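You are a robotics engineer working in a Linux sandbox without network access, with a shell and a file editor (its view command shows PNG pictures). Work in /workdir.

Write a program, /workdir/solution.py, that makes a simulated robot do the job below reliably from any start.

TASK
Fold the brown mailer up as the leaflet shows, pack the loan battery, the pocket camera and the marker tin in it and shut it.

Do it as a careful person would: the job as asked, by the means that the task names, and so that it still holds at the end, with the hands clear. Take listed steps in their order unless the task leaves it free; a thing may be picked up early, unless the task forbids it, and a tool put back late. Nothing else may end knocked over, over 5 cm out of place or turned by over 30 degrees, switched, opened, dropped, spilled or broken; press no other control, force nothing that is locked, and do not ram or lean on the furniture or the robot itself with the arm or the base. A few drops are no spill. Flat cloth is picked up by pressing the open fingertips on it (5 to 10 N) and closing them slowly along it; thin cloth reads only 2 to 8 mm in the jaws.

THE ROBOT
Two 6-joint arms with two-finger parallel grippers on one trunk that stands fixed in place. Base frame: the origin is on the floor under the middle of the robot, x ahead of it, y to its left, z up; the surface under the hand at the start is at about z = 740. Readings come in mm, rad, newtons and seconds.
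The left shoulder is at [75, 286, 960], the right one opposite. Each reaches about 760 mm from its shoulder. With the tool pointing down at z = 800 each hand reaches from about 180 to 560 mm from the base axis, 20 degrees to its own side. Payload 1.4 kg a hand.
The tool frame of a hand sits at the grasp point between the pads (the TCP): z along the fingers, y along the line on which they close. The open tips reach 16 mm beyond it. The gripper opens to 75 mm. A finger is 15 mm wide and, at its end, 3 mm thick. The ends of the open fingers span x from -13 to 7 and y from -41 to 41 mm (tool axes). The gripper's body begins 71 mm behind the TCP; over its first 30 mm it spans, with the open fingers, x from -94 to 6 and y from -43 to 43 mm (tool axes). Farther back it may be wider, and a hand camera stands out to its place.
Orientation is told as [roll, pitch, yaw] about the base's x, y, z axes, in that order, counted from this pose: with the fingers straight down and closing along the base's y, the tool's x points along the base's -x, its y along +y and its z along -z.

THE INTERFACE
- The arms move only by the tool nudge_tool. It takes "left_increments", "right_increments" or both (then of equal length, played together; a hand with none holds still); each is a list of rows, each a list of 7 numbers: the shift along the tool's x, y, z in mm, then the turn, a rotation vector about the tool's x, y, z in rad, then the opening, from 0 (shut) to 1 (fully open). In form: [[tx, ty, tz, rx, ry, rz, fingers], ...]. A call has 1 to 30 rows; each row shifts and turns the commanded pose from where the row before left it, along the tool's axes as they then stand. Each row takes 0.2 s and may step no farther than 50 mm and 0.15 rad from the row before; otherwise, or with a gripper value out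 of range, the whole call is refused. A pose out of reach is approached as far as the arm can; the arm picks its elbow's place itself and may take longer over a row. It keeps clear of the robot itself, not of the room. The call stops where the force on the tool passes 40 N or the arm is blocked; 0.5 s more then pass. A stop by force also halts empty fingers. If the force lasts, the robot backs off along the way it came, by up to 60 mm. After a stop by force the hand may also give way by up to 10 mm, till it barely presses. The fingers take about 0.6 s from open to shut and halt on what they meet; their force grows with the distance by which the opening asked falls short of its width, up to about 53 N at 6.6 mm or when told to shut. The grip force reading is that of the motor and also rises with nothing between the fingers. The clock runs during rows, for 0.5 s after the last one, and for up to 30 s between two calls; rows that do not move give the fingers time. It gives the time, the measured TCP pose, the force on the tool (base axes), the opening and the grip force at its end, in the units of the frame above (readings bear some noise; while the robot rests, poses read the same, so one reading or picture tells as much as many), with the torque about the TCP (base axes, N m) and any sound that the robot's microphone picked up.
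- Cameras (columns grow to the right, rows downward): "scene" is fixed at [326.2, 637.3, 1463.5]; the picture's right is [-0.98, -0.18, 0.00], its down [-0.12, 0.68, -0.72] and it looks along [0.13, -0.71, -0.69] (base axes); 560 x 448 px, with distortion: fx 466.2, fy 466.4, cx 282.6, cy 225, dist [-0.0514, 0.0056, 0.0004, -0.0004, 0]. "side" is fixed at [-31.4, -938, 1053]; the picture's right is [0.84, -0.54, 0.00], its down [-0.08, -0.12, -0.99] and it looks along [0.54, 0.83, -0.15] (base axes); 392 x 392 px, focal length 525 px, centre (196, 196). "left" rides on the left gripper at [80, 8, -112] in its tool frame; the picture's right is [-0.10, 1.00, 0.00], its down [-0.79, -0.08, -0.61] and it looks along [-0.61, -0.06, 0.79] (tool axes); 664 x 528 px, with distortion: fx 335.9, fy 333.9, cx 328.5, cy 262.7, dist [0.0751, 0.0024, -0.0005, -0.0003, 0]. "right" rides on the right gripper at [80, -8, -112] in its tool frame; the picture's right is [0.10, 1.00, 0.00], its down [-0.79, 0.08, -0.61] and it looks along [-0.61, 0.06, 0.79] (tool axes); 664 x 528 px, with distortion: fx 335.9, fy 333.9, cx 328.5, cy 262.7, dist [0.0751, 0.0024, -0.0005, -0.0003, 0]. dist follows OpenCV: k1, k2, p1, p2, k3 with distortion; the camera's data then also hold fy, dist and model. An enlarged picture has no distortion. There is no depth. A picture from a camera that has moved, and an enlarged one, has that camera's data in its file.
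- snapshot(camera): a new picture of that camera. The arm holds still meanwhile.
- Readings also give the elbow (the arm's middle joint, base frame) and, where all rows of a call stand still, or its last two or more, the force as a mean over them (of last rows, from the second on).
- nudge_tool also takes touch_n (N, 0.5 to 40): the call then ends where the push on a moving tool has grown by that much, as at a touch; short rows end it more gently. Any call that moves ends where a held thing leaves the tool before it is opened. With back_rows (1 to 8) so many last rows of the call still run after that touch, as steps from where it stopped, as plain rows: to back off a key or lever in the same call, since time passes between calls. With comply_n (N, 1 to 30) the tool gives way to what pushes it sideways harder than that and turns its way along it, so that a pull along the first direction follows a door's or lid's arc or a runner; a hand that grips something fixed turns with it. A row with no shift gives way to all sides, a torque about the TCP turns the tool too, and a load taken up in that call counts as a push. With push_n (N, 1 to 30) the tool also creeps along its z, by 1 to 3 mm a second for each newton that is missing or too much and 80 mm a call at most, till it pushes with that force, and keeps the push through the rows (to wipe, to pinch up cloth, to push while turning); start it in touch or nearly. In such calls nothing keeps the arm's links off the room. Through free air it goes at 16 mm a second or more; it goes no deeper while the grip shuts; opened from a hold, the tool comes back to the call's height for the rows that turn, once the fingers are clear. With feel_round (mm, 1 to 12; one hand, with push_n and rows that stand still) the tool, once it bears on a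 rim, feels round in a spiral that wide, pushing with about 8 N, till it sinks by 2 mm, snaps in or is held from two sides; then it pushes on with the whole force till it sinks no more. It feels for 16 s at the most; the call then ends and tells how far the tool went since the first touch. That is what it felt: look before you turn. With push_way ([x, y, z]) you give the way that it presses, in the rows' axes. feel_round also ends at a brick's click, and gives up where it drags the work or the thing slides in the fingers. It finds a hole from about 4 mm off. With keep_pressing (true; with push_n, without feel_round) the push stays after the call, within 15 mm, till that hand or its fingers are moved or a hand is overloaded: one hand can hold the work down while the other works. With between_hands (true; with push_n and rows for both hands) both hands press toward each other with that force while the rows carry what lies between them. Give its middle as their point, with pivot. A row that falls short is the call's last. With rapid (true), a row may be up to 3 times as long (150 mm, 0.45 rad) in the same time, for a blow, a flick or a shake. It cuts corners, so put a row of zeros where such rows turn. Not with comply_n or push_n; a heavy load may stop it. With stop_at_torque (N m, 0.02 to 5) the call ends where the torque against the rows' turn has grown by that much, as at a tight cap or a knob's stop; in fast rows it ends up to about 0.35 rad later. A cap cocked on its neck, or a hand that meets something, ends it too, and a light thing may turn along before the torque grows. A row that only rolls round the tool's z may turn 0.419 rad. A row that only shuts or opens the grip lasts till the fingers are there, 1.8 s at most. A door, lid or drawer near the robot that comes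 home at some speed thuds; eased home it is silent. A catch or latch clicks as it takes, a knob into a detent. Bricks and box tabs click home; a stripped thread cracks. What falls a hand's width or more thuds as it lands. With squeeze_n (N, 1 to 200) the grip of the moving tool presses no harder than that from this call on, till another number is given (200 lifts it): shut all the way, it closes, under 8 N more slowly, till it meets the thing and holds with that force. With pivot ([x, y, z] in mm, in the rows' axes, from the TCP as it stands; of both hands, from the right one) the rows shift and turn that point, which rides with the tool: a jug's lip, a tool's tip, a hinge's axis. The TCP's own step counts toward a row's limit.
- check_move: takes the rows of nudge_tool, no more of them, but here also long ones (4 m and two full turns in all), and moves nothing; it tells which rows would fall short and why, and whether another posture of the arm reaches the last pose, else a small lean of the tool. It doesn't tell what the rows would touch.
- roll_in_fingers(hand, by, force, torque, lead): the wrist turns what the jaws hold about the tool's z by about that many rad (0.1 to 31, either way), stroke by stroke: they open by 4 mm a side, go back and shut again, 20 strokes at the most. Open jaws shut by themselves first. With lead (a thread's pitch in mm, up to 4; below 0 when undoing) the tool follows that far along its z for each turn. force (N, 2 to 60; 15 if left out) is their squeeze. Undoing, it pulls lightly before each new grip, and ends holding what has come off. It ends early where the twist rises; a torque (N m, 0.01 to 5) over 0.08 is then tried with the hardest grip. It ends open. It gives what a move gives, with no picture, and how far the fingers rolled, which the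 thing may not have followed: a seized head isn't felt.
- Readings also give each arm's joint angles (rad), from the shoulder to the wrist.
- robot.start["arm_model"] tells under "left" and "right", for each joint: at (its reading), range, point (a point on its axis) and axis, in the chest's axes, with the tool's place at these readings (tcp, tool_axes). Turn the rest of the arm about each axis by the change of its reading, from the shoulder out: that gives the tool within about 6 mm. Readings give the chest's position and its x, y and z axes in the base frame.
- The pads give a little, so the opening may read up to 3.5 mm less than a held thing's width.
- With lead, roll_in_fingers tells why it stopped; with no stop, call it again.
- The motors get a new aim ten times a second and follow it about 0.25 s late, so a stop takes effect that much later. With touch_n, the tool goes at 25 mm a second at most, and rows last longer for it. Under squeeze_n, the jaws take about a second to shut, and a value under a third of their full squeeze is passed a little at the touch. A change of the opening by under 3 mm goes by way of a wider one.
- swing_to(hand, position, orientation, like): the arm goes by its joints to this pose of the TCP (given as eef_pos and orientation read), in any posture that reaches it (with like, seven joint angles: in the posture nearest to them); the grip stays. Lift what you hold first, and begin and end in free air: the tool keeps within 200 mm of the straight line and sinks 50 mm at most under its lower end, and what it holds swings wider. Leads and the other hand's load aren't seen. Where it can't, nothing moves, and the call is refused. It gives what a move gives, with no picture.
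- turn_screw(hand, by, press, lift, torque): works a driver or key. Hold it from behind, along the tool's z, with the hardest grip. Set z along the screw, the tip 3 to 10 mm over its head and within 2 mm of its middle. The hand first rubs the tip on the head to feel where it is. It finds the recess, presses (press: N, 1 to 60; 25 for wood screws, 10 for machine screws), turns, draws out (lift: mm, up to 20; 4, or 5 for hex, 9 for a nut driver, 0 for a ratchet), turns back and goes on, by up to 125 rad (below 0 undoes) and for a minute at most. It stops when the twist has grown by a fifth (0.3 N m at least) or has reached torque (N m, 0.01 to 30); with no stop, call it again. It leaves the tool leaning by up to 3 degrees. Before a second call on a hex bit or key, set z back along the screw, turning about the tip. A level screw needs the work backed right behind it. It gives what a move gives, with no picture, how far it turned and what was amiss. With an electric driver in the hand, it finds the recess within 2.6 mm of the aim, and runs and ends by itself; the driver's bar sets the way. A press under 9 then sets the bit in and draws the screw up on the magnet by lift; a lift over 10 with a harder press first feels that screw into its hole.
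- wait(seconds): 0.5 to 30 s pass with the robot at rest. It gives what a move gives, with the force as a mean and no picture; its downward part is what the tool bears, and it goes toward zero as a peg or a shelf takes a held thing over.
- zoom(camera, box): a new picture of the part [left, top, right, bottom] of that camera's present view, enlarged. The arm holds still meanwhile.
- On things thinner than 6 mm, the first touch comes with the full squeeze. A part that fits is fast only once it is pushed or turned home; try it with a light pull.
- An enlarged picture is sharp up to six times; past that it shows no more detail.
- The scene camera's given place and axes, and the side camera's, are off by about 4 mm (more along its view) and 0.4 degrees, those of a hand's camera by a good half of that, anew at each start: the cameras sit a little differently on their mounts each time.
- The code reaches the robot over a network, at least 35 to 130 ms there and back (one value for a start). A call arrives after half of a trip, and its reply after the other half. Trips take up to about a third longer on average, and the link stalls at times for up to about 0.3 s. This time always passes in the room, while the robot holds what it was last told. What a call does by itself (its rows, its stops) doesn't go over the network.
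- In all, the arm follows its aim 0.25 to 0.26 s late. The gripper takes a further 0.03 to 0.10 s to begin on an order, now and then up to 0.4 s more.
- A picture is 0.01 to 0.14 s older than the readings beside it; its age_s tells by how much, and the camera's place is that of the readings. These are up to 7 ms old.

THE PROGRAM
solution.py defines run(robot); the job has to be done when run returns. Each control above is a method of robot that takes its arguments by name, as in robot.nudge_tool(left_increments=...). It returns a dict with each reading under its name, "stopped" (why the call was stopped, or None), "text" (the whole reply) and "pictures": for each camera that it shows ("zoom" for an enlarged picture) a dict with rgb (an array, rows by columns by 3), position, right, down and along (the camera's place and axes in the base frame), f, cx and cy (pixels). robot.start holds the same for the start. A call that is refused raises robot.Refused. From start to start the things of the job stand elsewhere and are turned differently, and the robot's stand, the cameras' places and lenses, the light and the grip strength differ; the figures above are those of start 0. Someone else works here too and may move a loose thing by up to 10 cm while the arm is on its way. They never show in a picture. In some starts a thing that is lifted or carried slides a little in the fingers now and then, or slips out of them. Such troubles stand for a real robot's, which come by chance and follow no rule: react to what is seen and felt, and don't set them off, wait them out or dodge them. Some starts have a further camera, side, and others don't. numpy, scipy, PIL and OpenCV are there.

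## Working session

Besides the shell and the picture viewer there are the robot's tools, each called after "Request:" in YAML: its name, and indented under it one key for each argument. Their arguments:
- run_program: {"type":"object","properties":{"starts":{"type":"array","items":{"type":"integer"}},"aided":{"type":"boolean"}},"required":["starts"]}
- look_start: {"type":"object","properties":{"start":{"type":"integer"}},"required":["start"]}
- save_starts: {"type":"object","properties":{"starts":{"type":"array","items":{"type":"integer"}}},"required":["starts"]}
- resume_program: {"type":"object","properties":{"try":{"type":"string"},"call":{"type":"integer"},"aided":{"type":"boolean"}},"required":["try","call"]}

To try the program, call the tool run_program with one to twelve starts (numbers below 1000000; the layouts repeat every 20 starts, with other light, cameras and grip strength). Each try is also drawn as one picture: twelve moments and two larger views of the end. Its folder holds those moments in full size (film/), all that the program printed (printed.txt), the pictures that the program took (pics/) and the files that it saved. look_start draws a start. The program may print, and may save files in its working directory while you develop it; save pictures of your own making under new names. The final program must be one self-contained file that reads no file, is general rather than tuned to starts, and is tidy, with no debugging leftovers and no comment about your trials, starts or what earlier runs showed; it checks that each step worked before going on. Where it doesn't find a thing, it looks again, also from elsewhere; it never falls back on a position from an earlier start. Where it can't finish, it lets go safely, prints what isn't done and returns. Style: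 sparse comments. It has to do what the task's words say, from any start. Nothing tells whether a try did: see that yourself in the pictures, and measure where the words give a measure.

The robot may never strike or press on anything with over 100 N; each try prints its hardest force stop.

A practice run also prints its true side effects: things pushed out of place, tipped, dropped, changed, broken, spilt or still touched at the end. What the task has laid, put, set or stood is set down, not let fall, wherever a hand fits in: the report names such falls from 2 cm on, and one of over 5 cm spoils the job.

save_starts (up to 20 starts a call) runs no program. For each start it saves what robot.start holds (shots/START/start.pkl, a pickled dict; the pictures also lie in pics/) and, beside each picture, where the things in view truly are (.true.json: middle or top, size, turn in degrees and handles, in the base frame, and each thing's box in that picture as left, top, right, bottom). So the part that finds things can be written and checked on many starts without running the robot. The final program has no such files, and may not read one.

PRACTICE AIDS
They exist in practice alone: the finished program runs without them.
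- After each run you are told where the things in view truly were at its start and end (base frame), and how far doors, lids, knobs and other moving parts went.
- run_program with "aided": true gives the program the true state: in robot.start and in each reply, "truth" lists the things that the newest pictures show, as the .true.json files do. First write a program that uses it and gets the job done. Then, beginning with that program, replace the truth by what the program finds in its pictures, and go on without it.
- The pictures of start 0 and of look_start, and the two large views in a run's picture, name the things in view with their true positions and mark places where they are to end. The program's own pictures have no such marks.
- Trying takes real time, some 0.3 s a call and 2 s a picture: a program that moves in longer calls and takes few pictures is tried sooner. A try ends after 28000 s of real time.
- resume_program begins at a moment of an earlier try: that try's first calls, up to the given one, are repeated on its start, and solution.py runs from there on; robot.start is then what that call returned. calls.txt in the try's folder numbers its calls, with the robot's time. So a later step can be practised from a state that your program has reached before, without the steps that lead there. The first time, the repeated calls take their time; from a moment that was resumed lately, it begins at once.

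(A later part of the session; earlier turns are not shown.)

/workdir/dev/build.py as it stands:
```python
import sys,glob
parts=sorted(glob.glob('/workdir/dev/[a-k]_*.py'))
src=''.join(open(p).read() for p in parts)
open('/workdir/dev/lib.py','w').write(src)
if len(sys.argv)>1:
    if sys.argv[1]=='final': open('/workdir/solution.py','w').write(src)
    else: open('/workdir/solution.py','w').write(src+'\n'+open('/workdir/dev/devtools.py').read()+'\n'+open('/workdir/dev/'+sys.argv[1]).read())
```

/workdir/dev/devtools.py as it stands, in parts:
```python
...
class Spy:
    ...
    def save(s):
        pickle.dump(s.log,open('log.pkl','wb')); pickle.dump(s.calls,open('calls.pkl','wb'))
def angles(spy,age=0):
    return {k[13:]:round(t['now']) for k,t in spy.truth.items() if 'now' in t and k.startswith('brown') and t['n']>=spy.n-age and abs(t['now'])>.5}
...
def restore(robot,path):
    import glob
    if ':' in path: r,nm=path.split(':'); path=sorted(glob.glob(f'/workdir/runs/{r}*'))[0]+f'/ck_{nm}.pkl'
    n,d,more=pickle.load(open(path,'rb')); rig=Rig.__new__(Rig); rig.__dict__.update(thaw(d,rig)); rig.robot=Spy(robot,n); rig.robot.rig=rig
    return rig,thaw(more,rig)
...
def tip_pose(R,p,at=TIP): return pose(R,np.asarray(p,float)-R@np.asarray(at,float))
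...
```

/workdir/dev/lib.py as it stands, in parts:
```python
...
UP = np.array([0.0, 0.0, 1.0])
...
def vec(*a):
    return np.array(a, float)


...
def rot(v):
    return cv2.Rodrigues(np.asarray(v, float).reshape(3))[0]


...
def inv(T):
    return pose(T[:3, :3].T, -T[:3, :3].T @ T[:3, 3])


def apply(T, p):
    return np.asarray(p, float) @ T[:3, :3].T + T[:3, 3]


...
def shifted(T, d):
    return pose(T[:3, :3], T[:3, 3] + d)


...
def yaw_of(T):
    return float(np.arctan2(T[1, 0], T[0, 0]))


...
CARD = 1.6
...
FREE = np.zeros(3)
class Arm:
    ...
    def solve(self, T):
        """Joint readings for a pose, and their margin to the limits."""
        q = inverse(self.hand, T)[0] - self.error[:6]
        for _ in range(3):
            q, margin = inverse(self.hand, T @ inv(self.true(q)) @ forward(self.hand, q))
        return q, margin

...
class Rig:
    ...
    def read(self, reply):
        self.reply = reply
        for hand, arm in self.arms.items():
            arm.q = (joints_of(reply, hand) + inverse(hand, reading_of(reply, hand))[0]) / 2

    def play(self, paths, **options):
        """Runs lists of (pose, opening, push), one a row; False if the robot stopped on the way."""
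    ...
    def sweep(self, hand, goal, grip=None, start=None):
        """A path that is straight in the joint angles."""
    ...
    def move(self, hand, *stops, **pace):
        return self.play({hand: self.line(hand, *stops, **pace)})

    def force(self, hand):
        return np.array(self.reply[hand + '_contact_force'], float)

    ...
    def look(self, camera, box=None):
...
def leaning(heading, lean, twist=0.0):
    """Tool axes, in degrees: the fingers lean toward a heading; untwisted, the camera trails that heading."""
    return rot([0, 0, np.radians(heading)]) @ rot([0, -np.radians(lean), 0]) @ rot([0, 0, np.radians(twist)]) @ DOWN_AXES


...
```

```bash
cd /workdir/dev; cat > x2.py <<'E'
def run(robot):
    rig,m=restore(robot,'007:cal'); spy=rig.robot; B=m['B']
    try:
        yaw=np.degrees(yaw_of(B)); u=B[:3,0]
        H=tip_pose(leaning(45,20),apply(B,[30,0,CARD]),[6,0,15.6])
        rig.play({'right':rig.sweep('right',shifted(H,[0,0,40]),0)})
        rig.move('right',H,vec(0,0,-14),step=10)
        at=vec(0,37.5,15.6); first=True
        for tilt,F,dn in ((3,3,2),(10,3,2),(20,3,2),(10,1.5,3),(35,2,3)):
            R=rot(-B[:3,1]*np.radians(tilt))@leaning(yaw+90,0)
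            def P(uu,z): return tip_pose(R,apply(B,[uu,-27,z]),at)
            def rep(t): 
                rig.look('left'); print(t,apply(inv(B),apply(rig['left'].pose,at)),rig.force('left')@B[:3,:3],angles(spy))
            print('tilt',tilt,F,dn,R[:,2]@u)
            rig.play({'left':rig.sweep('left',P(-215,30),1)})
            rig.move('left',P(-215,0),-dn*UP,step=10); rep('down')
            rig.move('left',P(-203,0),u*F-dn*UP,step=3); rep('edge')
            rig.move('left',(P(-203,2),u*F),P(-203,5),step=1.5); rep('5')
            rig.move('left',P(-202,15),step=3); rep('15')
            rig.move('left',(P(-215,15),FREE),P(-225,30))
    finally: spy.save()
E
python3 build.py x2.py
```

```text
(no output)
```

Request:
resume_program:
  try: "007_start7"
  call: 28
  aided: true

```text
start 7: the program ran to its end; ended at 89 s after 52 calls; force stops 0; side effects: kit box is still touched; picture: runs/008_start7/film.png
truly, at the start (base frame, mm): brown mailer middle [395.0, -2.0, 741.0], turned -111.0 degrees; loan battery middle [515.0, 233.0, 753.0], turned 94.0 degrees; brown mailer inside top [398.0, -3.0, 742.0], turned -111.0 degrees; pocket camera middle [550.0, -244.0, 754.0], turned 24.0 degrees; marker tin middle [474.0, -214.0, 752.0], turned -76.0 degrees; marker block middle [359.0, -495.0, 752.0], turned 82.0 degrees; brown mailer front wall middle [323.0, 26.0, 741.0], turned to 0.0 degrees (shut 90.0, open 0.0); brown mailer left front ear middle [366.0, 133.0, 741.0], turned to -0.0 degrees (shut 90.0, open 0.0); marker block middle [359.0, -595.0, 752.0], turned 6.0 degrees; brown mailer right front ear middle [283.0, -82.0, 741.0], turned to -0.0 degrees (shut 90.0, open 0.0); marker block middle [414.0, -395.0, 752.0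], turned 96.0 degrees; brown mailer left outer wall middle [439.0, 112.0, 741.0], turned to -0.0 degrees (shut 90.0, open 0.0); brown mailer left wall top middle [449.0, 138.0, 741.0], turned to -0.0 degrees (shut 90.0, open 0.0); brown mailer left inner wall middle [459.0, 164.0, 741.0], turned to 0.0 degrees (shut 90.0, open 0.0); marker block middle [359.0, -695.0, 752.0], turned -6.0 degrees; brown mailer right outer wall middle [350.0, -115.0, 741.0], turned to -0.0 degrees (shut 90.0, open 0.0)
truly, at the end (base frame, mm): brown mailer middle [395.0, -2.0, 741.0], turned -111.0 degrees; loan battery middle [515.0, 233.0, 753.0], turned 94.0 degrees; brown mailer inside top [398.0, -3.0, 742.0], turned -111.0 degrees; pocket camera middle [550.0, -244.0, 754.0], turned 24.0 degrees; marker tin middle [474.0, -214.0, 752.0], turned -76.0 degrees; brown mailer left inner wall middle [459.0, 164.0, 743.0], turned to 0.9 degrees (shut 90.0, open 0.0); brown mailer front wall middle [323.0, 26.0, 741.0], turned to 0.0 degrees (shut 90.0, open 0.0); brown mailer back wall middle [467.0, -29.0, 741.0], turned to 0.0 degrees (shut 90.0, open 0.0); brown mailer left wall top middle [449.0, 139.0, 742.0], turned to 0.9 degrees (shut 90.0, open 0.0); brown mailer right outer wall middle [351.0, -115.0, 741.0], turned to 0.0 degrees (shut 90.0, open 0.0); brown mailer left outer wall middle [439.0, 112.0, 741.0], turned to 0.8 degrees (shut 90.0, open 0.0); brown mailer right back ear middle [423.0, -136.0, 741.0], turned to 0.0 degrees (shut 90.0, open 0.0); brown mailer right front ear middle [283.0, -82.0, 741.0], turned to 0.0 degrees (shut 90.0, open 0.0); brown mailer left front ear middle [366.0, 133.0, 741.0], turned to 0.0 degrees (shut 90.0, open 0.0); brown mailer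 right wall top middle [340.0, -142.0, 741.0], turned to -0.0 degrees (shut 90.0, open 0.0); brown mailer right inner wall middle [330.0, -167.0, 741.0], turned to -0.0 degrees (shut 90.0, open 0.0)
truly, parts that move: brown mailer front wall turns from 90 (shut) to 0 (open) degrees: 0 at the start, 0 to 0 on the way, 0 at the end; brown mailer left front ear turns from 90 (shut) to 0 (open) degrees: -0 at the start, -0 to -0 on the way, 0 at the end; brown mailer right front ear turns from 90 (shut) to 0 (open) degrees: -0 at the start, -0 to -0 on the way, 0 at the end; brown mailer left outer wall turns from 90 (shut) to 0 (open) degrees: -0 at the start, -0 to 5.2 on the way, 0.8 at the end; brown mailer left wall top turns from 90 (shut) to 0 (open) degrees: -0 at the start, -0 to 3.7 on the way, 0.9 at the end; brown mailer left inner wall turns from 90 (shut) to 0 (open) degrees: 0 at the start, 0 to 3.4 on the way, 0.9 at the end; brown mailer right outer wall turns from 90 (shut) to 0 (open) degrees: -0 at the start, -0 to -0 on the way, 0 at the end; brown mailer right inner wall turns from 90 (shut) to 0 (open) degrees: 0 at the start, 0 to 0 on the way, -0 at the end
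tilt 3 3 2 0.05233595624294383
down [-216.3  -28.9    0. ] [-0.7  0.3  3.9] {}
edge [-203.1  -28.6    0. ] [-3.3  0.8  4. ] {}
5 [-202.3  -27.9    4.5] [-2.5  0.4 -0.2] {'left outer wall': 2}
15 [-188.8  -27.8   13. ] [-0.  -0.2  0.1] {'left inner wall': 1, 'left outer wall': 1, 'left wall top': 1}
tilt 10 3 2 0.1736481776669303
down [-215.5  -27.9    0.1] [ 1.  -2.   4.2] {'left inner wall': 1, 'left outer wall': 1, 'left wall top': 1}
edge [-201.6  -27.6    0.7] [-3.1 -1.3  3.1] {'left inner wall': 1, 'left outer wall': 1, 'left wall top': 1}
5 [-201.8  -28.1    2.9] [-2.8 -0.4 -0.8] {'left inner wall': 1, 'left outer wall': 2, 'left wall top': 1}
15 [-200.6  -28.2   13.4] [-2.5 -1.2  0.4] {'left inner wall': 3, 'left outer wall': 5, 'left wall top': 4}
tilt 20 3 2 0.34202014332566866
down [-214.9  -27.8    0.8] [-0.2  0.9  3.4] {'left inner wall': 1, 'left wall top': 1}
edge [-202.5  -27.5    1.6] [-3.3 -0.9  1.1] {'left inner wall': 1, 'left wall top': 1}
5 [-202.4  -27.7    3.9] [-2.9  1.1 -0.5] {'left inner wall': 1, 'left outer wall': 1, 'left wall top': 1}
15 [-201.5  -27.6   14.2] [-2.6  1.6 -0.8] {'left inner wall': 3, 'left outer wall': 4, 'left wall top': 3}
tilt 10 1.5 3 0.1736481776669303
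down [-216.   -28.5    0.1] [-0.2 -1.1  4.5] {'left inner wall': 1, 'left wall top': 1}
edge [-209.7  -27.5    0.5] [-4.3  0.9  3.2] {'left inner wall': 1, 'left wall top': 1}
5 [-202.9  -28.9    3.6] [-0.5 -0.5  0. ] {'left inner wall': 1, 'left outer wall': 1, 'left wall top': 1}
15 [-202.1  -29.1   13.4] [-1.4 -1.  -0.2] {'left inner wall': 2, 'left outer wall': 5, 'left wall top': 3}
tilt 35 2 3 0.573576436351046
down [-215.4  -27.5    1.4] [ 1.  -1.   5.8] {'left inner wall': 1, 'left wall top': 1}
edge [-203.7  -27.3    2. ] [-0.2  0.5  1. ] {'left inner wall': 1, 'left wall top': 1}
5 [-203.   -28.2    4.8] [-3.3  0.2 -0.9] {'left inner wall': 1, 'left outer wall': 1, 'left wall top': 1}
15 [-195.5  -29.4   16.5] [-0.2  0.8 -0.7] {'left inner wall': 1, 'left outer wall': 1, 'left wall top': 1}
```

```bash
cd /workdir/dev; cat > x2.py <<'E'
def run(robot):
    rig,m=restore(robot,'007:cal'); spy=rig.robot; B=m['B']
    try:
        yaw=np.degrees(yaw_of(B)); u=B[:3,0]; v=B[:3,1]
        H=tip_pose(leaning(55,30),apply(B,[110,20,CARD]),[6,0,15.6])
        rig.play({'right':rig.sweep('right',shifted(H,[0,0,40]),0)})
        rig.move('right',H,vec(0,0,-14),step=10)
        R=rot(u*np.radians(15))@leaning(yaw,0)
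        at=vec(0,-37.5*np.sign(R[:,1]@v),15.6)
        def P(vv,z): return tip_pose(R,apply(B,[-50,vv,z]),at)
        def A(a,r): return P(-51-r*np.cos(np.radians(a)),r*np.sin(np.radians(a)))
        def rep(t): 
            rig.look('left'); print(t,apply(inv(B),apply(rig['left'].pose,at)),rig.force('left')@B[:3,:3],angles(spy))
        print(R[:,2]@v,rig['left'].solve(P(-110,0)))
        rig.play({'left':rig.sweep('left',P(-112,30),1)})
        rig.move('left',P(-112,0),-1.5*UP,step=10)
        rig.move('left',P(-102,0),v*3-1.5*UP,step=3); rep('edge')
        rig.move('left',*[(A(a,51.7),2*(v*np.cos(np.radians(a))-UP*np.sin(np.radians(a))*.5)) for a in range(5,46,5)],step=3); rep('45')
        rig.move('left',(A(60,42),FREE),A(75,40),A(90,40),step=5); rep('90')
        rig.move('left',A(60,42),A(30,55),step=8); rep('rel')
        robot.wait(seconds=10); spy.n+=1; rep('wait')
        rig.move('left',A(60,42),A(90,40),step=8); robot.wait(seconds=10); spy.n+=1; rep('hold')
        rig.move('left',A(60,42),A(30,55),step=8); rep('rel')
        for top in (110,130,150,170):
            rig.move('left',*[A(a,40) for a in range(60,top+1,10)],step=8); rep(top)
            rig.move('left',*[A(a,42) for a in range(top,50,-10)],step=8); rep('rel')
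        robot.wait(seconds=30); spy.n+=1; rep('wait')
        robot.wait(seconds=30); spy.n+=1; rep('wait')
    finally: spy.save()
E
python3 build.py x2.py
```

```text
(no output)
```

Request:
resume_program:
  try: "007_start7"
  call: 28
  aided: true

```text
start 7: the program ran to its end; ended at 170 s after 39 calls; force stops 0; side effects: kit box right side is still touched; picture: runs/009_start7/film.png
truly, at the start (base frame, mm): brown mailer middle [395.0, -2.0, 741.0], turned -111.0 degrees; loan battery middle [515.0, 233.0, 753.0], turned 94.0 degrees; brown mailer inside top [398.0, -3.0, 742.0], turned -111.0 degrees; pocket camera middle [550.0, -244.0, 754.0], turned 24.0 degrees; marker tin middle [474.0, -214.0, 752.0], turned -76.0 degrees; marker block middle [359.0, -495.0, 752.0], turned 82.0 degrees; brown mailer front wall middle [323.0, 26.0, 741.0], turned to 0.0 degrees (shut 90.0, open 0.0); brown mailer left front ear middle [366.0, 133.0, 741.0], turned to -0.0 degrees (shut 90.0, open 0.0); marker block middle [359.0, -595.0, 752.0], turned 6.0 degrees; brown mailer right front ear middle [283.0, -82.0, 741.0], turned to -0.0 degrees (shut 90.0, open 0.0); marker block middle [414.0, -395.0, 752.0], turned 96.0 degrees; brown mailer left outer wall middle [439.0, 112.0, 741.0], turned to -0.0 degrees (shut 90.0, open 0.0); brown mailer left wall top middle [449.0, 138.0, 741.0], turned to -0.0 degrees (shut 90.0, open 0.0); brown mailer left inner wall middle [459.0, 164.0, 741.0], turned to 0.0 degrees (shut 90.0, open 0.0); marker block middle [359.0, -695.0, 752.0], turned -6.0 degrees; brown mailer right outer wall middle [350.0, -115.0, 741.0], turned to -0.0 degrees (shut 90.0, open 0.0)
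truly, at the end (base frame, mm): brown mailer middle [396.0, -1.0, 741.0], turned -111.0 degrees; loan battery middle [515.0, 233.0, 753.0], turned 94.0 degrees; brown mailer inside top [399.0, -3.0, 742.0], turned -111.0 degrees; pocket camera middle [550.0, -244.0, 754.0], turned 24.0 degrees; marker tin middle [474.0, -214.0, 752.0], turned -76.0 degrees; brown mailer right outer wall middle [351.0, -115.0, 741.0], turned to 0.0 degrees (shut 90.0, open 0.0); brown mailer right wall top middle [341.0, -141.0, 741.0], turned to 0.5 degrees (shut 90.0, open 0.0); brown mailer right back ear middle [424.0, -136.0, 741.0], turned to 0.1 degrees (shut 90.0, open 0.0); brown mailer right inner wall middle [331.0, -167.0, 741.0], turned to -0.0 degrees (shut 90.0, open 0.0); brown mailer front wall middle [324.0, 27.0, 741.0], turned to 0.0 degrees (shut 90.0, open 0.0); brown mailer left front ear middle [368.0, 134.0, 741.0], turned to -0.0 degrees (shut 90.0, open 0.0); brown mailer right front ear middle [283.0, -81.0, 741.0], turned to 0.1 degrees (shut 90.0, open 0.0); brown mailer left outer wall middle [440.0, 112.0, 741.0], turned to 0.0 degrees (shut 90.0, open 0.0); brown mailer left wall top middle [451.0, 139.0, 741.0], turned to -0.0 degrees (shut 90.0, open 0.0); brown mailer back wall middle [468.0, -29.0, 741.0], turned to 0.0 degrees (shut 90.0, open 0.0); brown mailer right lid wing middle [501.0, -157.0, 741.0], turned to 0.1 degrees (shut 90.0, open 0.0)
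truly, parts that move: brown mailer front wall turns from 90 (shut) to 0 (open) degrees: 0 at the start, 0 to 0 on the way, 0 at the end; brown mailer left front ear turns from 90 (shut) to 0 (open) degrees: -0 at the start, -0 to -0 on the way, -0 at the end; brown mailer right front ear turns from 90 (shut) to 0 (open) degrees: -0 at the start, -0 to 0.1 on the way, 0.1 at the end; brown mailer left outer wall turns from 90 (shut) to 0 (open) degrees: -0 at the start, -0 to 0.1 on the way, 0 at the end; brown mailer left wall top turns from 90 (shut) to 0 (open) degrees: -0 at the start, -0 to -0 on the way, -0 at the end; brown mailer left inner wall turns from 90 (shut) to 0 (open) degrees: 0 at the start, 0 to 0 on the way, -0 at the end; brown mailer right outer wall turns from 90 (shut) to 0 (open) degrees: -0 at the start, -0 to -0 on the way, 0 at the end; brown mailer right inner wall turns from 90 (shut) to 0 (open) degrees: 0 at the start, 0 to 0 on the way, -0 at the end
0.25881904510252074 (array([ 0.8,  0.5,  2.1,  0.2,  1.7, -1.2]), np.float64(0.8917301992351396))
edge [-46.2 -88.    2.9] [-0.2 -0.2  0. ] {}
45 [-48.1 -78.2  38. ] [-0.1 -0.4  0. ] {}
90 [-49.2 -51.3  40.1] [ 0.3 -0.8  0.7] {}
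rel [-52.1 -99.1  27.2] [ 0.8  2.  -0.7] {}
wait [-52.1 -99.1  27.2] [ 0.8  2.  -0.7] {}
hold [-50.1 -51.4  39.1] [ 0.5 -1.2  0.1] {}
rel [-50.5 -99.   26.6] [0.3 0.4 0.6] {}
110 [-49.9 -38.1  37.5] [ 0.1 -0.7  0. ] {}
rel [-51.9 -72.1  35. ] [ 0.8  2.  -0.7] {}
130 [-50.  -26.6  29.7] [-0.2 -2.3  0.6] {}
rel [-51.8 -72.6  35.5] [ 0.9  1.4 -0.2] {}
150 [-49.1 -17.3  20. ] [ 0.7  1.8 -0.5] {}
rel [-51.  -73.1  34.8] [-0.   0.6 -0.2] {}
170 [-50.  -14.1   7.2] [-1.  -1.4  0.4] {}
rel [-51.1 -73.4  36.3] [0.1 1.5 1. ] {}
wait [-51.1 -73.4  36.3] [0.1 1.5 1. ] {}
wait [-51.1 -73.4  36.3] [0.1 1.5 1. ] {}
```

```bash
cd /workdir/dev; python3 - <<'E'
s=open('x2.py').read()
s=s.replace("""P(-112,30),1)})
        rig.move('left',P(-112,0),-1.5*UP,step=10)
        rig.move('left',P(-102,0),v*3-1.5*UP,step=3); rep('edge')""","""P(-108,30),1)})
        rig.move('left',P(-108,0),-3*UP,step=10); rep('down')
        rig.move('left',(P(-103,0),v*2-3*UP),v*4.5-3*UP,step=3); rep('edge')
        rig.move('left',v*2.5); rep('edge')""")
s=s.replace("rep('45')","rep('45')\n        if not angles(spy): return")
open('x2.py','w').write(s)
E
python3 build.py x2.py
```

```text
(no output)
```

Request:
resume_program:
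  try: "007_start7"
  call: 28
  aided: true

```text
start 7: the program ran to its end; ended at 59 s after 11 calls; force stops 0; side effects: kit box right side is still touched; picture: runs/010_start7/film.png
truly, at the start (base frame, mm): brown mailer middle [395.0, -2.0, 741.0], turned -111.0 degrees; loan battery middle [515.0, 233.0, 753.0], turned 94.0 degrees; brown mailer inside top [398.0, -3.0, 742.0], turned -111.0 degrees; pocket camera middle [550.0, -244.0, 754.0], turned 24.0 degrees; marker tin middle [474.0, -214.0, 752.0], turned -76.0 degrees; marker block middle [359.0, -495.0, 752.0], turned 82.0 degrees; brown mailer front wall middle [323.0, 26.0, 741.0], turned to 0.0 degrees (shut 90.0, open 0.0); brown mailer left front ear middle [366.0, 133.0, 741.0], turned to -0.0 degrees (shut 90.0, open 0.0); marker block middle [359.0, -595.0, 752.0], turned 6.0 degrees; brown mailer right front ear middle [283.0, -82.0, 741.0], turned to -0.0 degrees (shut 90.0, open 0.0); marker block middle [414.0, -395.0, 752.0], turned 96.0 degrees; brown mailer left outer wall middle [439.0, 112.0, 741.0], turned to -0.0 degrees (shut 90.0, open 0.0); brown mailer left wall top middle [449.0, 138.0, 741.0], turned to -0.0 degrees (shut 90.0, open 0.0); brown mailer left inner wall middle [459.0, 164.0, 741.0], turned to 0.0 degrees (shut 90.0, open 0.0); marker block middle [359.0, -695.0, 752.0], turned -6.0 degrees; brown mailer right outer wall middle [350.0, -115.0, 741.0], turned to -0.0 degrees (shut 90.0, open 0.0)
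truly, at the end (base frame, mm): brown mailer middle [398.0, -2.0, 741.0], turned -112.0 degrees; loan battery middle [515.0, 233.0, 753.0], turned 94.0 degrees; brown mailer inside top [401.0, -3.0, 742.0], turned -112.0 degrees; pocket camera middle [550.0, -244.0, 754.0], turned 24.0 degrees; marker tin middle [474.0, -214.0, 752.0], turned -76.0 degrees; brown mailer right outer wall middle [351.0, -115.0, 741.0], turned to -0.0 degrees (shut 90.0, open 0.0); brown mailer right wall top middle [340.0, -141.0, 741.0], turned to 0.4 degrees (shut 90.0, open 0.0); brown mailer right back ear middle [423.0, -137.0, 741.0], turned to 0.1 degrees (shut 90.0, open 0.0); brown mailer right inner wall middle [330.0, -166.0, 741.0], turned to -0.0 degrees (shut 90.0, open 0.0); brown mailer front wall middle [327.0, 27.0, 741.0], turned to 0.0 degrees (shut 90.0, open 0.0); brown mailer right front ear middle [284.0, -80.0, 741.0], turned to 0.0 degrees (shut 90.0, open 0.0); brown mailer left front ear middle [372.0, 134.0, 741.0], turned to -0.0 degrees (shut 90.0, open 0.0); brown mailer left outer wall middle [444.0, 111.0, 741.0], turned to -0.0 degrees (shut 90.0, open 0.0); brown mailer left wall top middle [455.0, 137.0, 741.0], turned to -0.0 degrees (shut 90.0, open 0.0); brown mailer back wall middle [469.0, -31.0, 741.0], turned to 0.0 degrees (shut 90.0, open 0.0); brown mailer right lid wing middle [500.0, -159.0, 741.0], turned to 0.0 degrees (shut 90.0, open 0.0)
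truly, parts that move: brown mailer front wall turns from 90 (shut) to 0 (open) degrees: 0 at the start, 0 to 0 on the way, 0 at the end; brown mailer left front ear turns from 90 (shut) to 0 (open) degrees: -0 at the start, -0 to -0 on the way, -0 at the end; brown mailer right front ear turns from 90 (shut) to 0 (open) degrees: -0 at the start, -0 to -0 on the way, 0 at the end; brown mailer left outer wall turns from 90 (shut) to 0 (open) degrees: -0 at the start, -0 to -0 on the way, -0 at the end; brown mailer left wall top turns from 90 (shut) to 0 (open) degrees: -0 at the start, -0 to -0 on the way, -0 at the end; brown mailer left inner wall turns from 90 (shut) to 0 (open) degrees: 0 at the start, 0 to 0 on the way, -0 at the end; brown mailer right outer wall turns from 90 (shut) to 0 (open) degrees: -0 at the start, -0 to -0 on the way, -0 at the end; brown mailer right inner wall turns from 90 (shut) to 0 (open) degrees: 0 at the start, 0 to 0 on the way, -0 at the end
0.25881904510252074 (array([ 0.8,  0.5,  2.1,  0.2,  1.7, -1.2]), np.float64(0.8917301992351396))
down [ -50.6 -110.     0.4] [0.6 0.8 5.8] {}
edge [-45.1 -82.3   4.3] [-0.3 -0.6  0.9] {}
edge [-44.8 -83.    3.7] [-0.3  0.7 -0.1] {}
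45 [-47.3 -77.8  38.8] [ 0.1  0.1 -0.5] {}
```

```bash
cd /workdir; ls; ls dev; ls runs; wc -l dev/*.py
```

```text
dev
pics
runs
shots
solution.py
start0
__pycache__
a_kin.py
b_model.py
build.py
c1.py
c2.py
c2b.py
c3.py
c4.py
c5.py
c_vision.py
d_rig.py
devtools.py
e1.py
e_setup.py
fit_004_start1.pkl
fit_004_start16.pkl
kin0.py
lib.py
mont.py
off.py
rig0.py
sets.pkl
t1.py
t2.py
t3.py
t4.py
t5.py
x1.py
x2.py
002_start9
003_start1
004_start1
004_start16
005_start7
006_start7
007_start7
008_start7
009_start7
010_start7
  150 dev/a_kin.py
   77 dev/b_model.py
    7 dev/build.py
   56 dev/c1.py
   27 dev/c2.py
    8 dev/c2b.py
   15 dev/c3.py
   39 dev/c4.py
   25 dev/c5.py
  167 dev/c_vision.py
  203 dev/d_rig.py
   57 dev/devtools.py
   28 dev/e1.py
   43 dev/e_setup.py
   28 dev/kin0.py
  640 dev/lib.py
   16 dev/mont.py
   10 dev/off.py
   51 dev/rig0.py
   17 dev/t1.py
    9 dev/t2.py
    8 dev/t3.py
   14 dev/t4.py
   21 dev/t5.py
   24 dev/x1.py
   31 dev/x2.py
 1771 total
```

```bash
cd /workdir/dev; cat a_kin.py b_model.py
```

```text
import numpy as np
import cv2
from scipy.optimize import least_squares
from scipy.spatial.transform import Rotation

HANDS = ('left', 'right')
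SIDE = {'left': 1, 'right': -1}
TABLE = 740.0
UP = np.array([0.0, 0.0, 1.0])
DOWN_AXES = np.diag([-1.0, 1.0, -1.0])
JOINT_ZERO = np.array([0, 0, 1, 1, 1, 0]) * np.pi / 2
STIFFNESS = np.array([80.0, 80, 80, 10, 10, 10])
JOINT_LOW = np.array([-2.583, -1.535, 0.035, -1.535, 0.035, -2.059])
JOINT_HIGH = np.array([3.019, 2.059, 3.054, 1.535, 3.106, 2.059])


# ---------------------------------------------------------------- geometry

def vec(*a):
    return np.array(a, float)


def unit(v):
    v = np.asarray(v, float)
    return v / np.linalg.norm(v)


def rot(v):
    return cv2.Rodrigues(np.asarray(v, float).reshape(3))[0]


def rotvec(R):
    return Rotation.from_matrix(R).as_rotvec()


def pose(R=None, p=None):
    T = np.eye(4)
    if R is not None:
        T[:3, :3] = R
    if p is not None:
        T[:3, 3] = p
    return T


def inv(T):
    return pose(T[:3, :3].T, -T[:3, :3].T @ T[:3, 3])


def apply(T, p):
    return np.asarray(p, float) @ T[:3, :3].T + T[:3, 3]


def about(point, turn):
    R = rot(turn)
    return pose(R, point - R @ np.asarray(point, float))


def nudged(x):
    return pose(rot(x[3:6]), x[:3])


def difference(T):
    return np.r_[T[:3, 3], cv2.Rodrigues(T[:3, :3])[0].ravel()]


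def shifted(T, d):
    return pose(T[:3, :3], T[:3, 3] + d)


def planar(x, y, yaw, z=TABLE):
    return pose(rot([0, 0, yaw]), [x, y, z])


def yaw_of(T):
    return float(np.arctan2(T[1, 0], T[0, 0]))


def wrap(a):
    return (a + np.pi) % (2 * np.pi) - np.pi


def blend(A, B, t):
    return pose(A[:3, :3] @ rot(t * rotvec(A[:3, :3].T @ B[:3, :3])), A[:3, 3] + t * (B[:3, 3] - A[:3, 3]))


def gap(A, B):
    return np.linalg.norm(A[:3, 3] - B[:3, 3]), np.linalg.norm(rotvec(A[:3, :3].T @ B[:3, :3]))


# ---------------------------------------------------------------- arm kinematics

def joint_axes(hand):
    s = SIDE[hand]
    return np.array([[0, 0, -s], [0, 1, 0], [0, 1, 0], [0, 1, 0], [s, 0, 0], [0, 0, s]], float)


def chain(hand, q, base=np.zeros(6), longer=(0, 0)):
    """Frames of the six joints and of the tool."""
    offsets = ([0, 0, 0], [20, 0, 0], [0, 0, 264 + longer[0]], [245 + longer[1], 0, 60], [0, 0, -74], [0, 0, 0])
    T, frames = shifted(nudged(base), [60, 300 * SIDE[hand], 960]), []
    for offset, turn in zip(offsets, joint_axes(hand) * (q - JOINT_ZERO)[:, None]):
        T = T @ pose(rot(turn), offset)
        frames.append(T)
    return frames + [T @ pose(DOWN_AXES, [-44, 0, -166.3])]


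def forward(hand, q):
    return chain(hand, q)[-1]


def jacobian(hand, q, point):
    """How a point of the tool moves with each joint, in mm a radian."""
    frames = chain(hand, q)
    at = apply(frames[-1], point)
    return np.column_stack([np.cross(F[:3, :3] @ axis, at - F[:3, 3]) for F, axis in zip(frames, joint_axes(hand))])


def weight_torques(q):
    """Rough torques of the arm's own weight, in N m."""
    forearm, wrist = q[1] + q[2] - np.pi / 2, q[1] + q[2] + q[3] - np.pi
    hand = -1.3 * np.sin(wrist) + 0.1 * np.cos(wrist)
    elbow = hand + 4.7 * np.cos(forearm) + 1.3 * np.sin(forearm)
    return vec(0, elbow + 7.8 * np.sin(q[1]), elbow, hand, -0.55 * np.cos(wrist) * (q[4] - np.pi / 2), 0)


def inverse(hand, T):
    """Joint angles for a tool pose, and their least distance from a limit (below 0: out of reach)."""
    s = SIDE[hand]
    w = apply(T, [-44, 0, -166.3]) - [60, 300 * s, 960]
    heading = np.arctan2(w[1], w[0])
    R = rot([0, 0, -heading]) @ T[:3, :3] @ DOWN_AXES
    side = -np.arcsin(np.clip(R[1, 2], -1, 1))
    pitch = np.arctan2(R[0, 2], R[2, 2])
    roll = np.arctan2(R[1, 0], R[1, 1])
    r, h = np.hypot(w[0], w[1]) - 20 + 74 * np.sin(pitch), w[2] + 74 * np.cos(pitch)
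    a, b, d = 264.0, np.hypot(245, 60), np.hypot(r, h)
    bend = np.arccos(np.clip((d * d - a * a - b * b) / (2 * a * b), -1, 1))
    q1 = np.arctan2(r, h) - np.arctan2(b * np.sin(bend), a + b * np.cos(bend))
    q2 = bend + np.arctan2(60, 245)
    q = vec(-s * heading, q1, q2, wrap(pitch - q1 - q2 + np.pi), np.pi / 2 + s * side, s * roll)
    return q, min((q - JOINT_LOW).min(), (JOINT_HIGH - q).min(), (a + b - 4 - d) / 100)


def joints_of(reply, hand):
    return np.delete(np.array(reply[hand + '_joint angles'], float), 2)


def reading_of(reply, hand):
    return pose(Rotation.from_euler('xyz', reply[hand + '_orientation']).as_matrix() @ DOWN_AXES,
                reply[hand + '_eef_pos'])


# ---------------------------------------------------------------- the mailer
# Mailer frame: origin on the table under the middle of the base, u along the front wall, v toward the lid.
# A panel on the +u side is named with '+', its mirror image with '-'.

CARD = 1.6


def symmetric(half):
    return half + [(-u, v) for u, v in half[::-1]]


def make_panels():
    ear = [(93.4, 53.2), (136, 53.2), (140.5, 58), (140.5, 85), (116, 99.5), (93.4, 101)]
    middle = {
        'base': (None, (0, 0), (1, 0), symmetric([(95.7, -51), (95.7, 51)])),
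        'front': ('base', (0, -51), (-1, 0), symmetric([(5, -93), (9, -96.5), (10.5, -102.7), (93.4, -102.7), (93.4, -51)])),
        'back': ('base', (0, 51), (1, 0), symmetric([(93.4, 51), (93.4, 102.8)])),
        'lid': ('back', (0, 102.8), (1, 0), symmetric([(87.4, 102.8), (87.4, 202.2)])),
        'tuck': ('lid', (0, 202.2), (1, 0), symmetric([(83.3, 202.2), (83.3, 231), (81, 239), (74, 246.5), (65, 248.9)]))}
    sides = {
        'front ear': ('front', 93.4, [(u, -v) for u, v in ear[::-1]]),
        'back ear': ('back', 93.4, ear),
        'outer': ('base', 95.7, [(95.7, -51.6), (147.7, -51.6), (147.7, 51.6), (95.7, 51.6)]),
        'top': ('outer', 147.7, [(147.7, -48.7), (152.6, -48.5), (152.6, 48.5), (147.7, 48.7)]),
        'inner': ('top', 152.6, [(152.6, -48.5), (203.3, -45.4), (203.3, 45.4), (152.6, 48.5)]),
        'wing': ('lid', 87.4, [(87.4, 104), (96, 106), (107, 113), (116, 123), (124, 134), (131.4, 147), (131.4, 182),
                               (87.4, 197.6)])}
    panels = {name: (parent, vec(*at, CARD / 2), vec(*axis, 0), np.array(outline, float))
              for name, (parent, at, axis, outline) in middle.items()}
    for s, mark in ((1, '+'), (-1, '-')):
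        for name, (parent, u, outline) in sides.items():
            panels[name + mark] = (parent + mark if parent in sides else parent, vec(s * u, 0, CARD / 2), vec(0, -s, 0),
                                   (np.array(outline, float) * [s, 1])[::s])
    return panels


PANELS = make_panels()


def panel_frames(angles):
    """Where each panel lies in the mailer frame, given the crease angles in degrees."""
    frames = {}
    for name, (parent, at, axis, _) in PANELS.items():
        frames[name] = np.eye(4) if parent is None else frames[parent] @ about(at, axis * np.radians(angles.get(name, 0)))
    return frames


def edge_samples(outline, step):
    points, normals = [], []
    for a, b in zip(outline, np.roll(outline, -1, 0)):
        length = np.linalg.norm(b - a)
        if length > 8:
            d = (b - a) / length
            n = max(1, int((length - 5) / step))
            for t in 2.5 + (np.arange(n) + 0.5) / n * (length - 5):
                points.append([*(a + d * t), 0])
                normals.append([d[1], -d[0], 0])
    return np.array(points), np.array(normals)


def inside(outline, p):
    a, b = outline[:, None], np.roll(outline, -1, 0)[:, None]
    rise = b[..., 1] - a[..., 1]
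    cross = a[..., 0] + (p[:, 1] - a[..., 1]) * (b[..., 0] - a[..., 0]) / np.where(rise == 0, 1e-9, rise)
    return (((a[..., 1] > p[:, 1]) != (b[..., 1] > p[:, 1])) & (p[:, 0] < cross)).sum(0) % 2 == 1


def blank_rim():
    parts = [edge_samples(panel[3], 5) for panel in PANELS.values()]
    points, normals = (np.vstack(x) for x in zip(*parts))
    free = ~np.any([inside(panel[3], points + k * normals) for panel in PANELS.values() for k in (1, 6)], 0)
    return points[free] + [0, 0, CARD], normals[free]


RIM, RIM_NORMALS = blank_rim()
```

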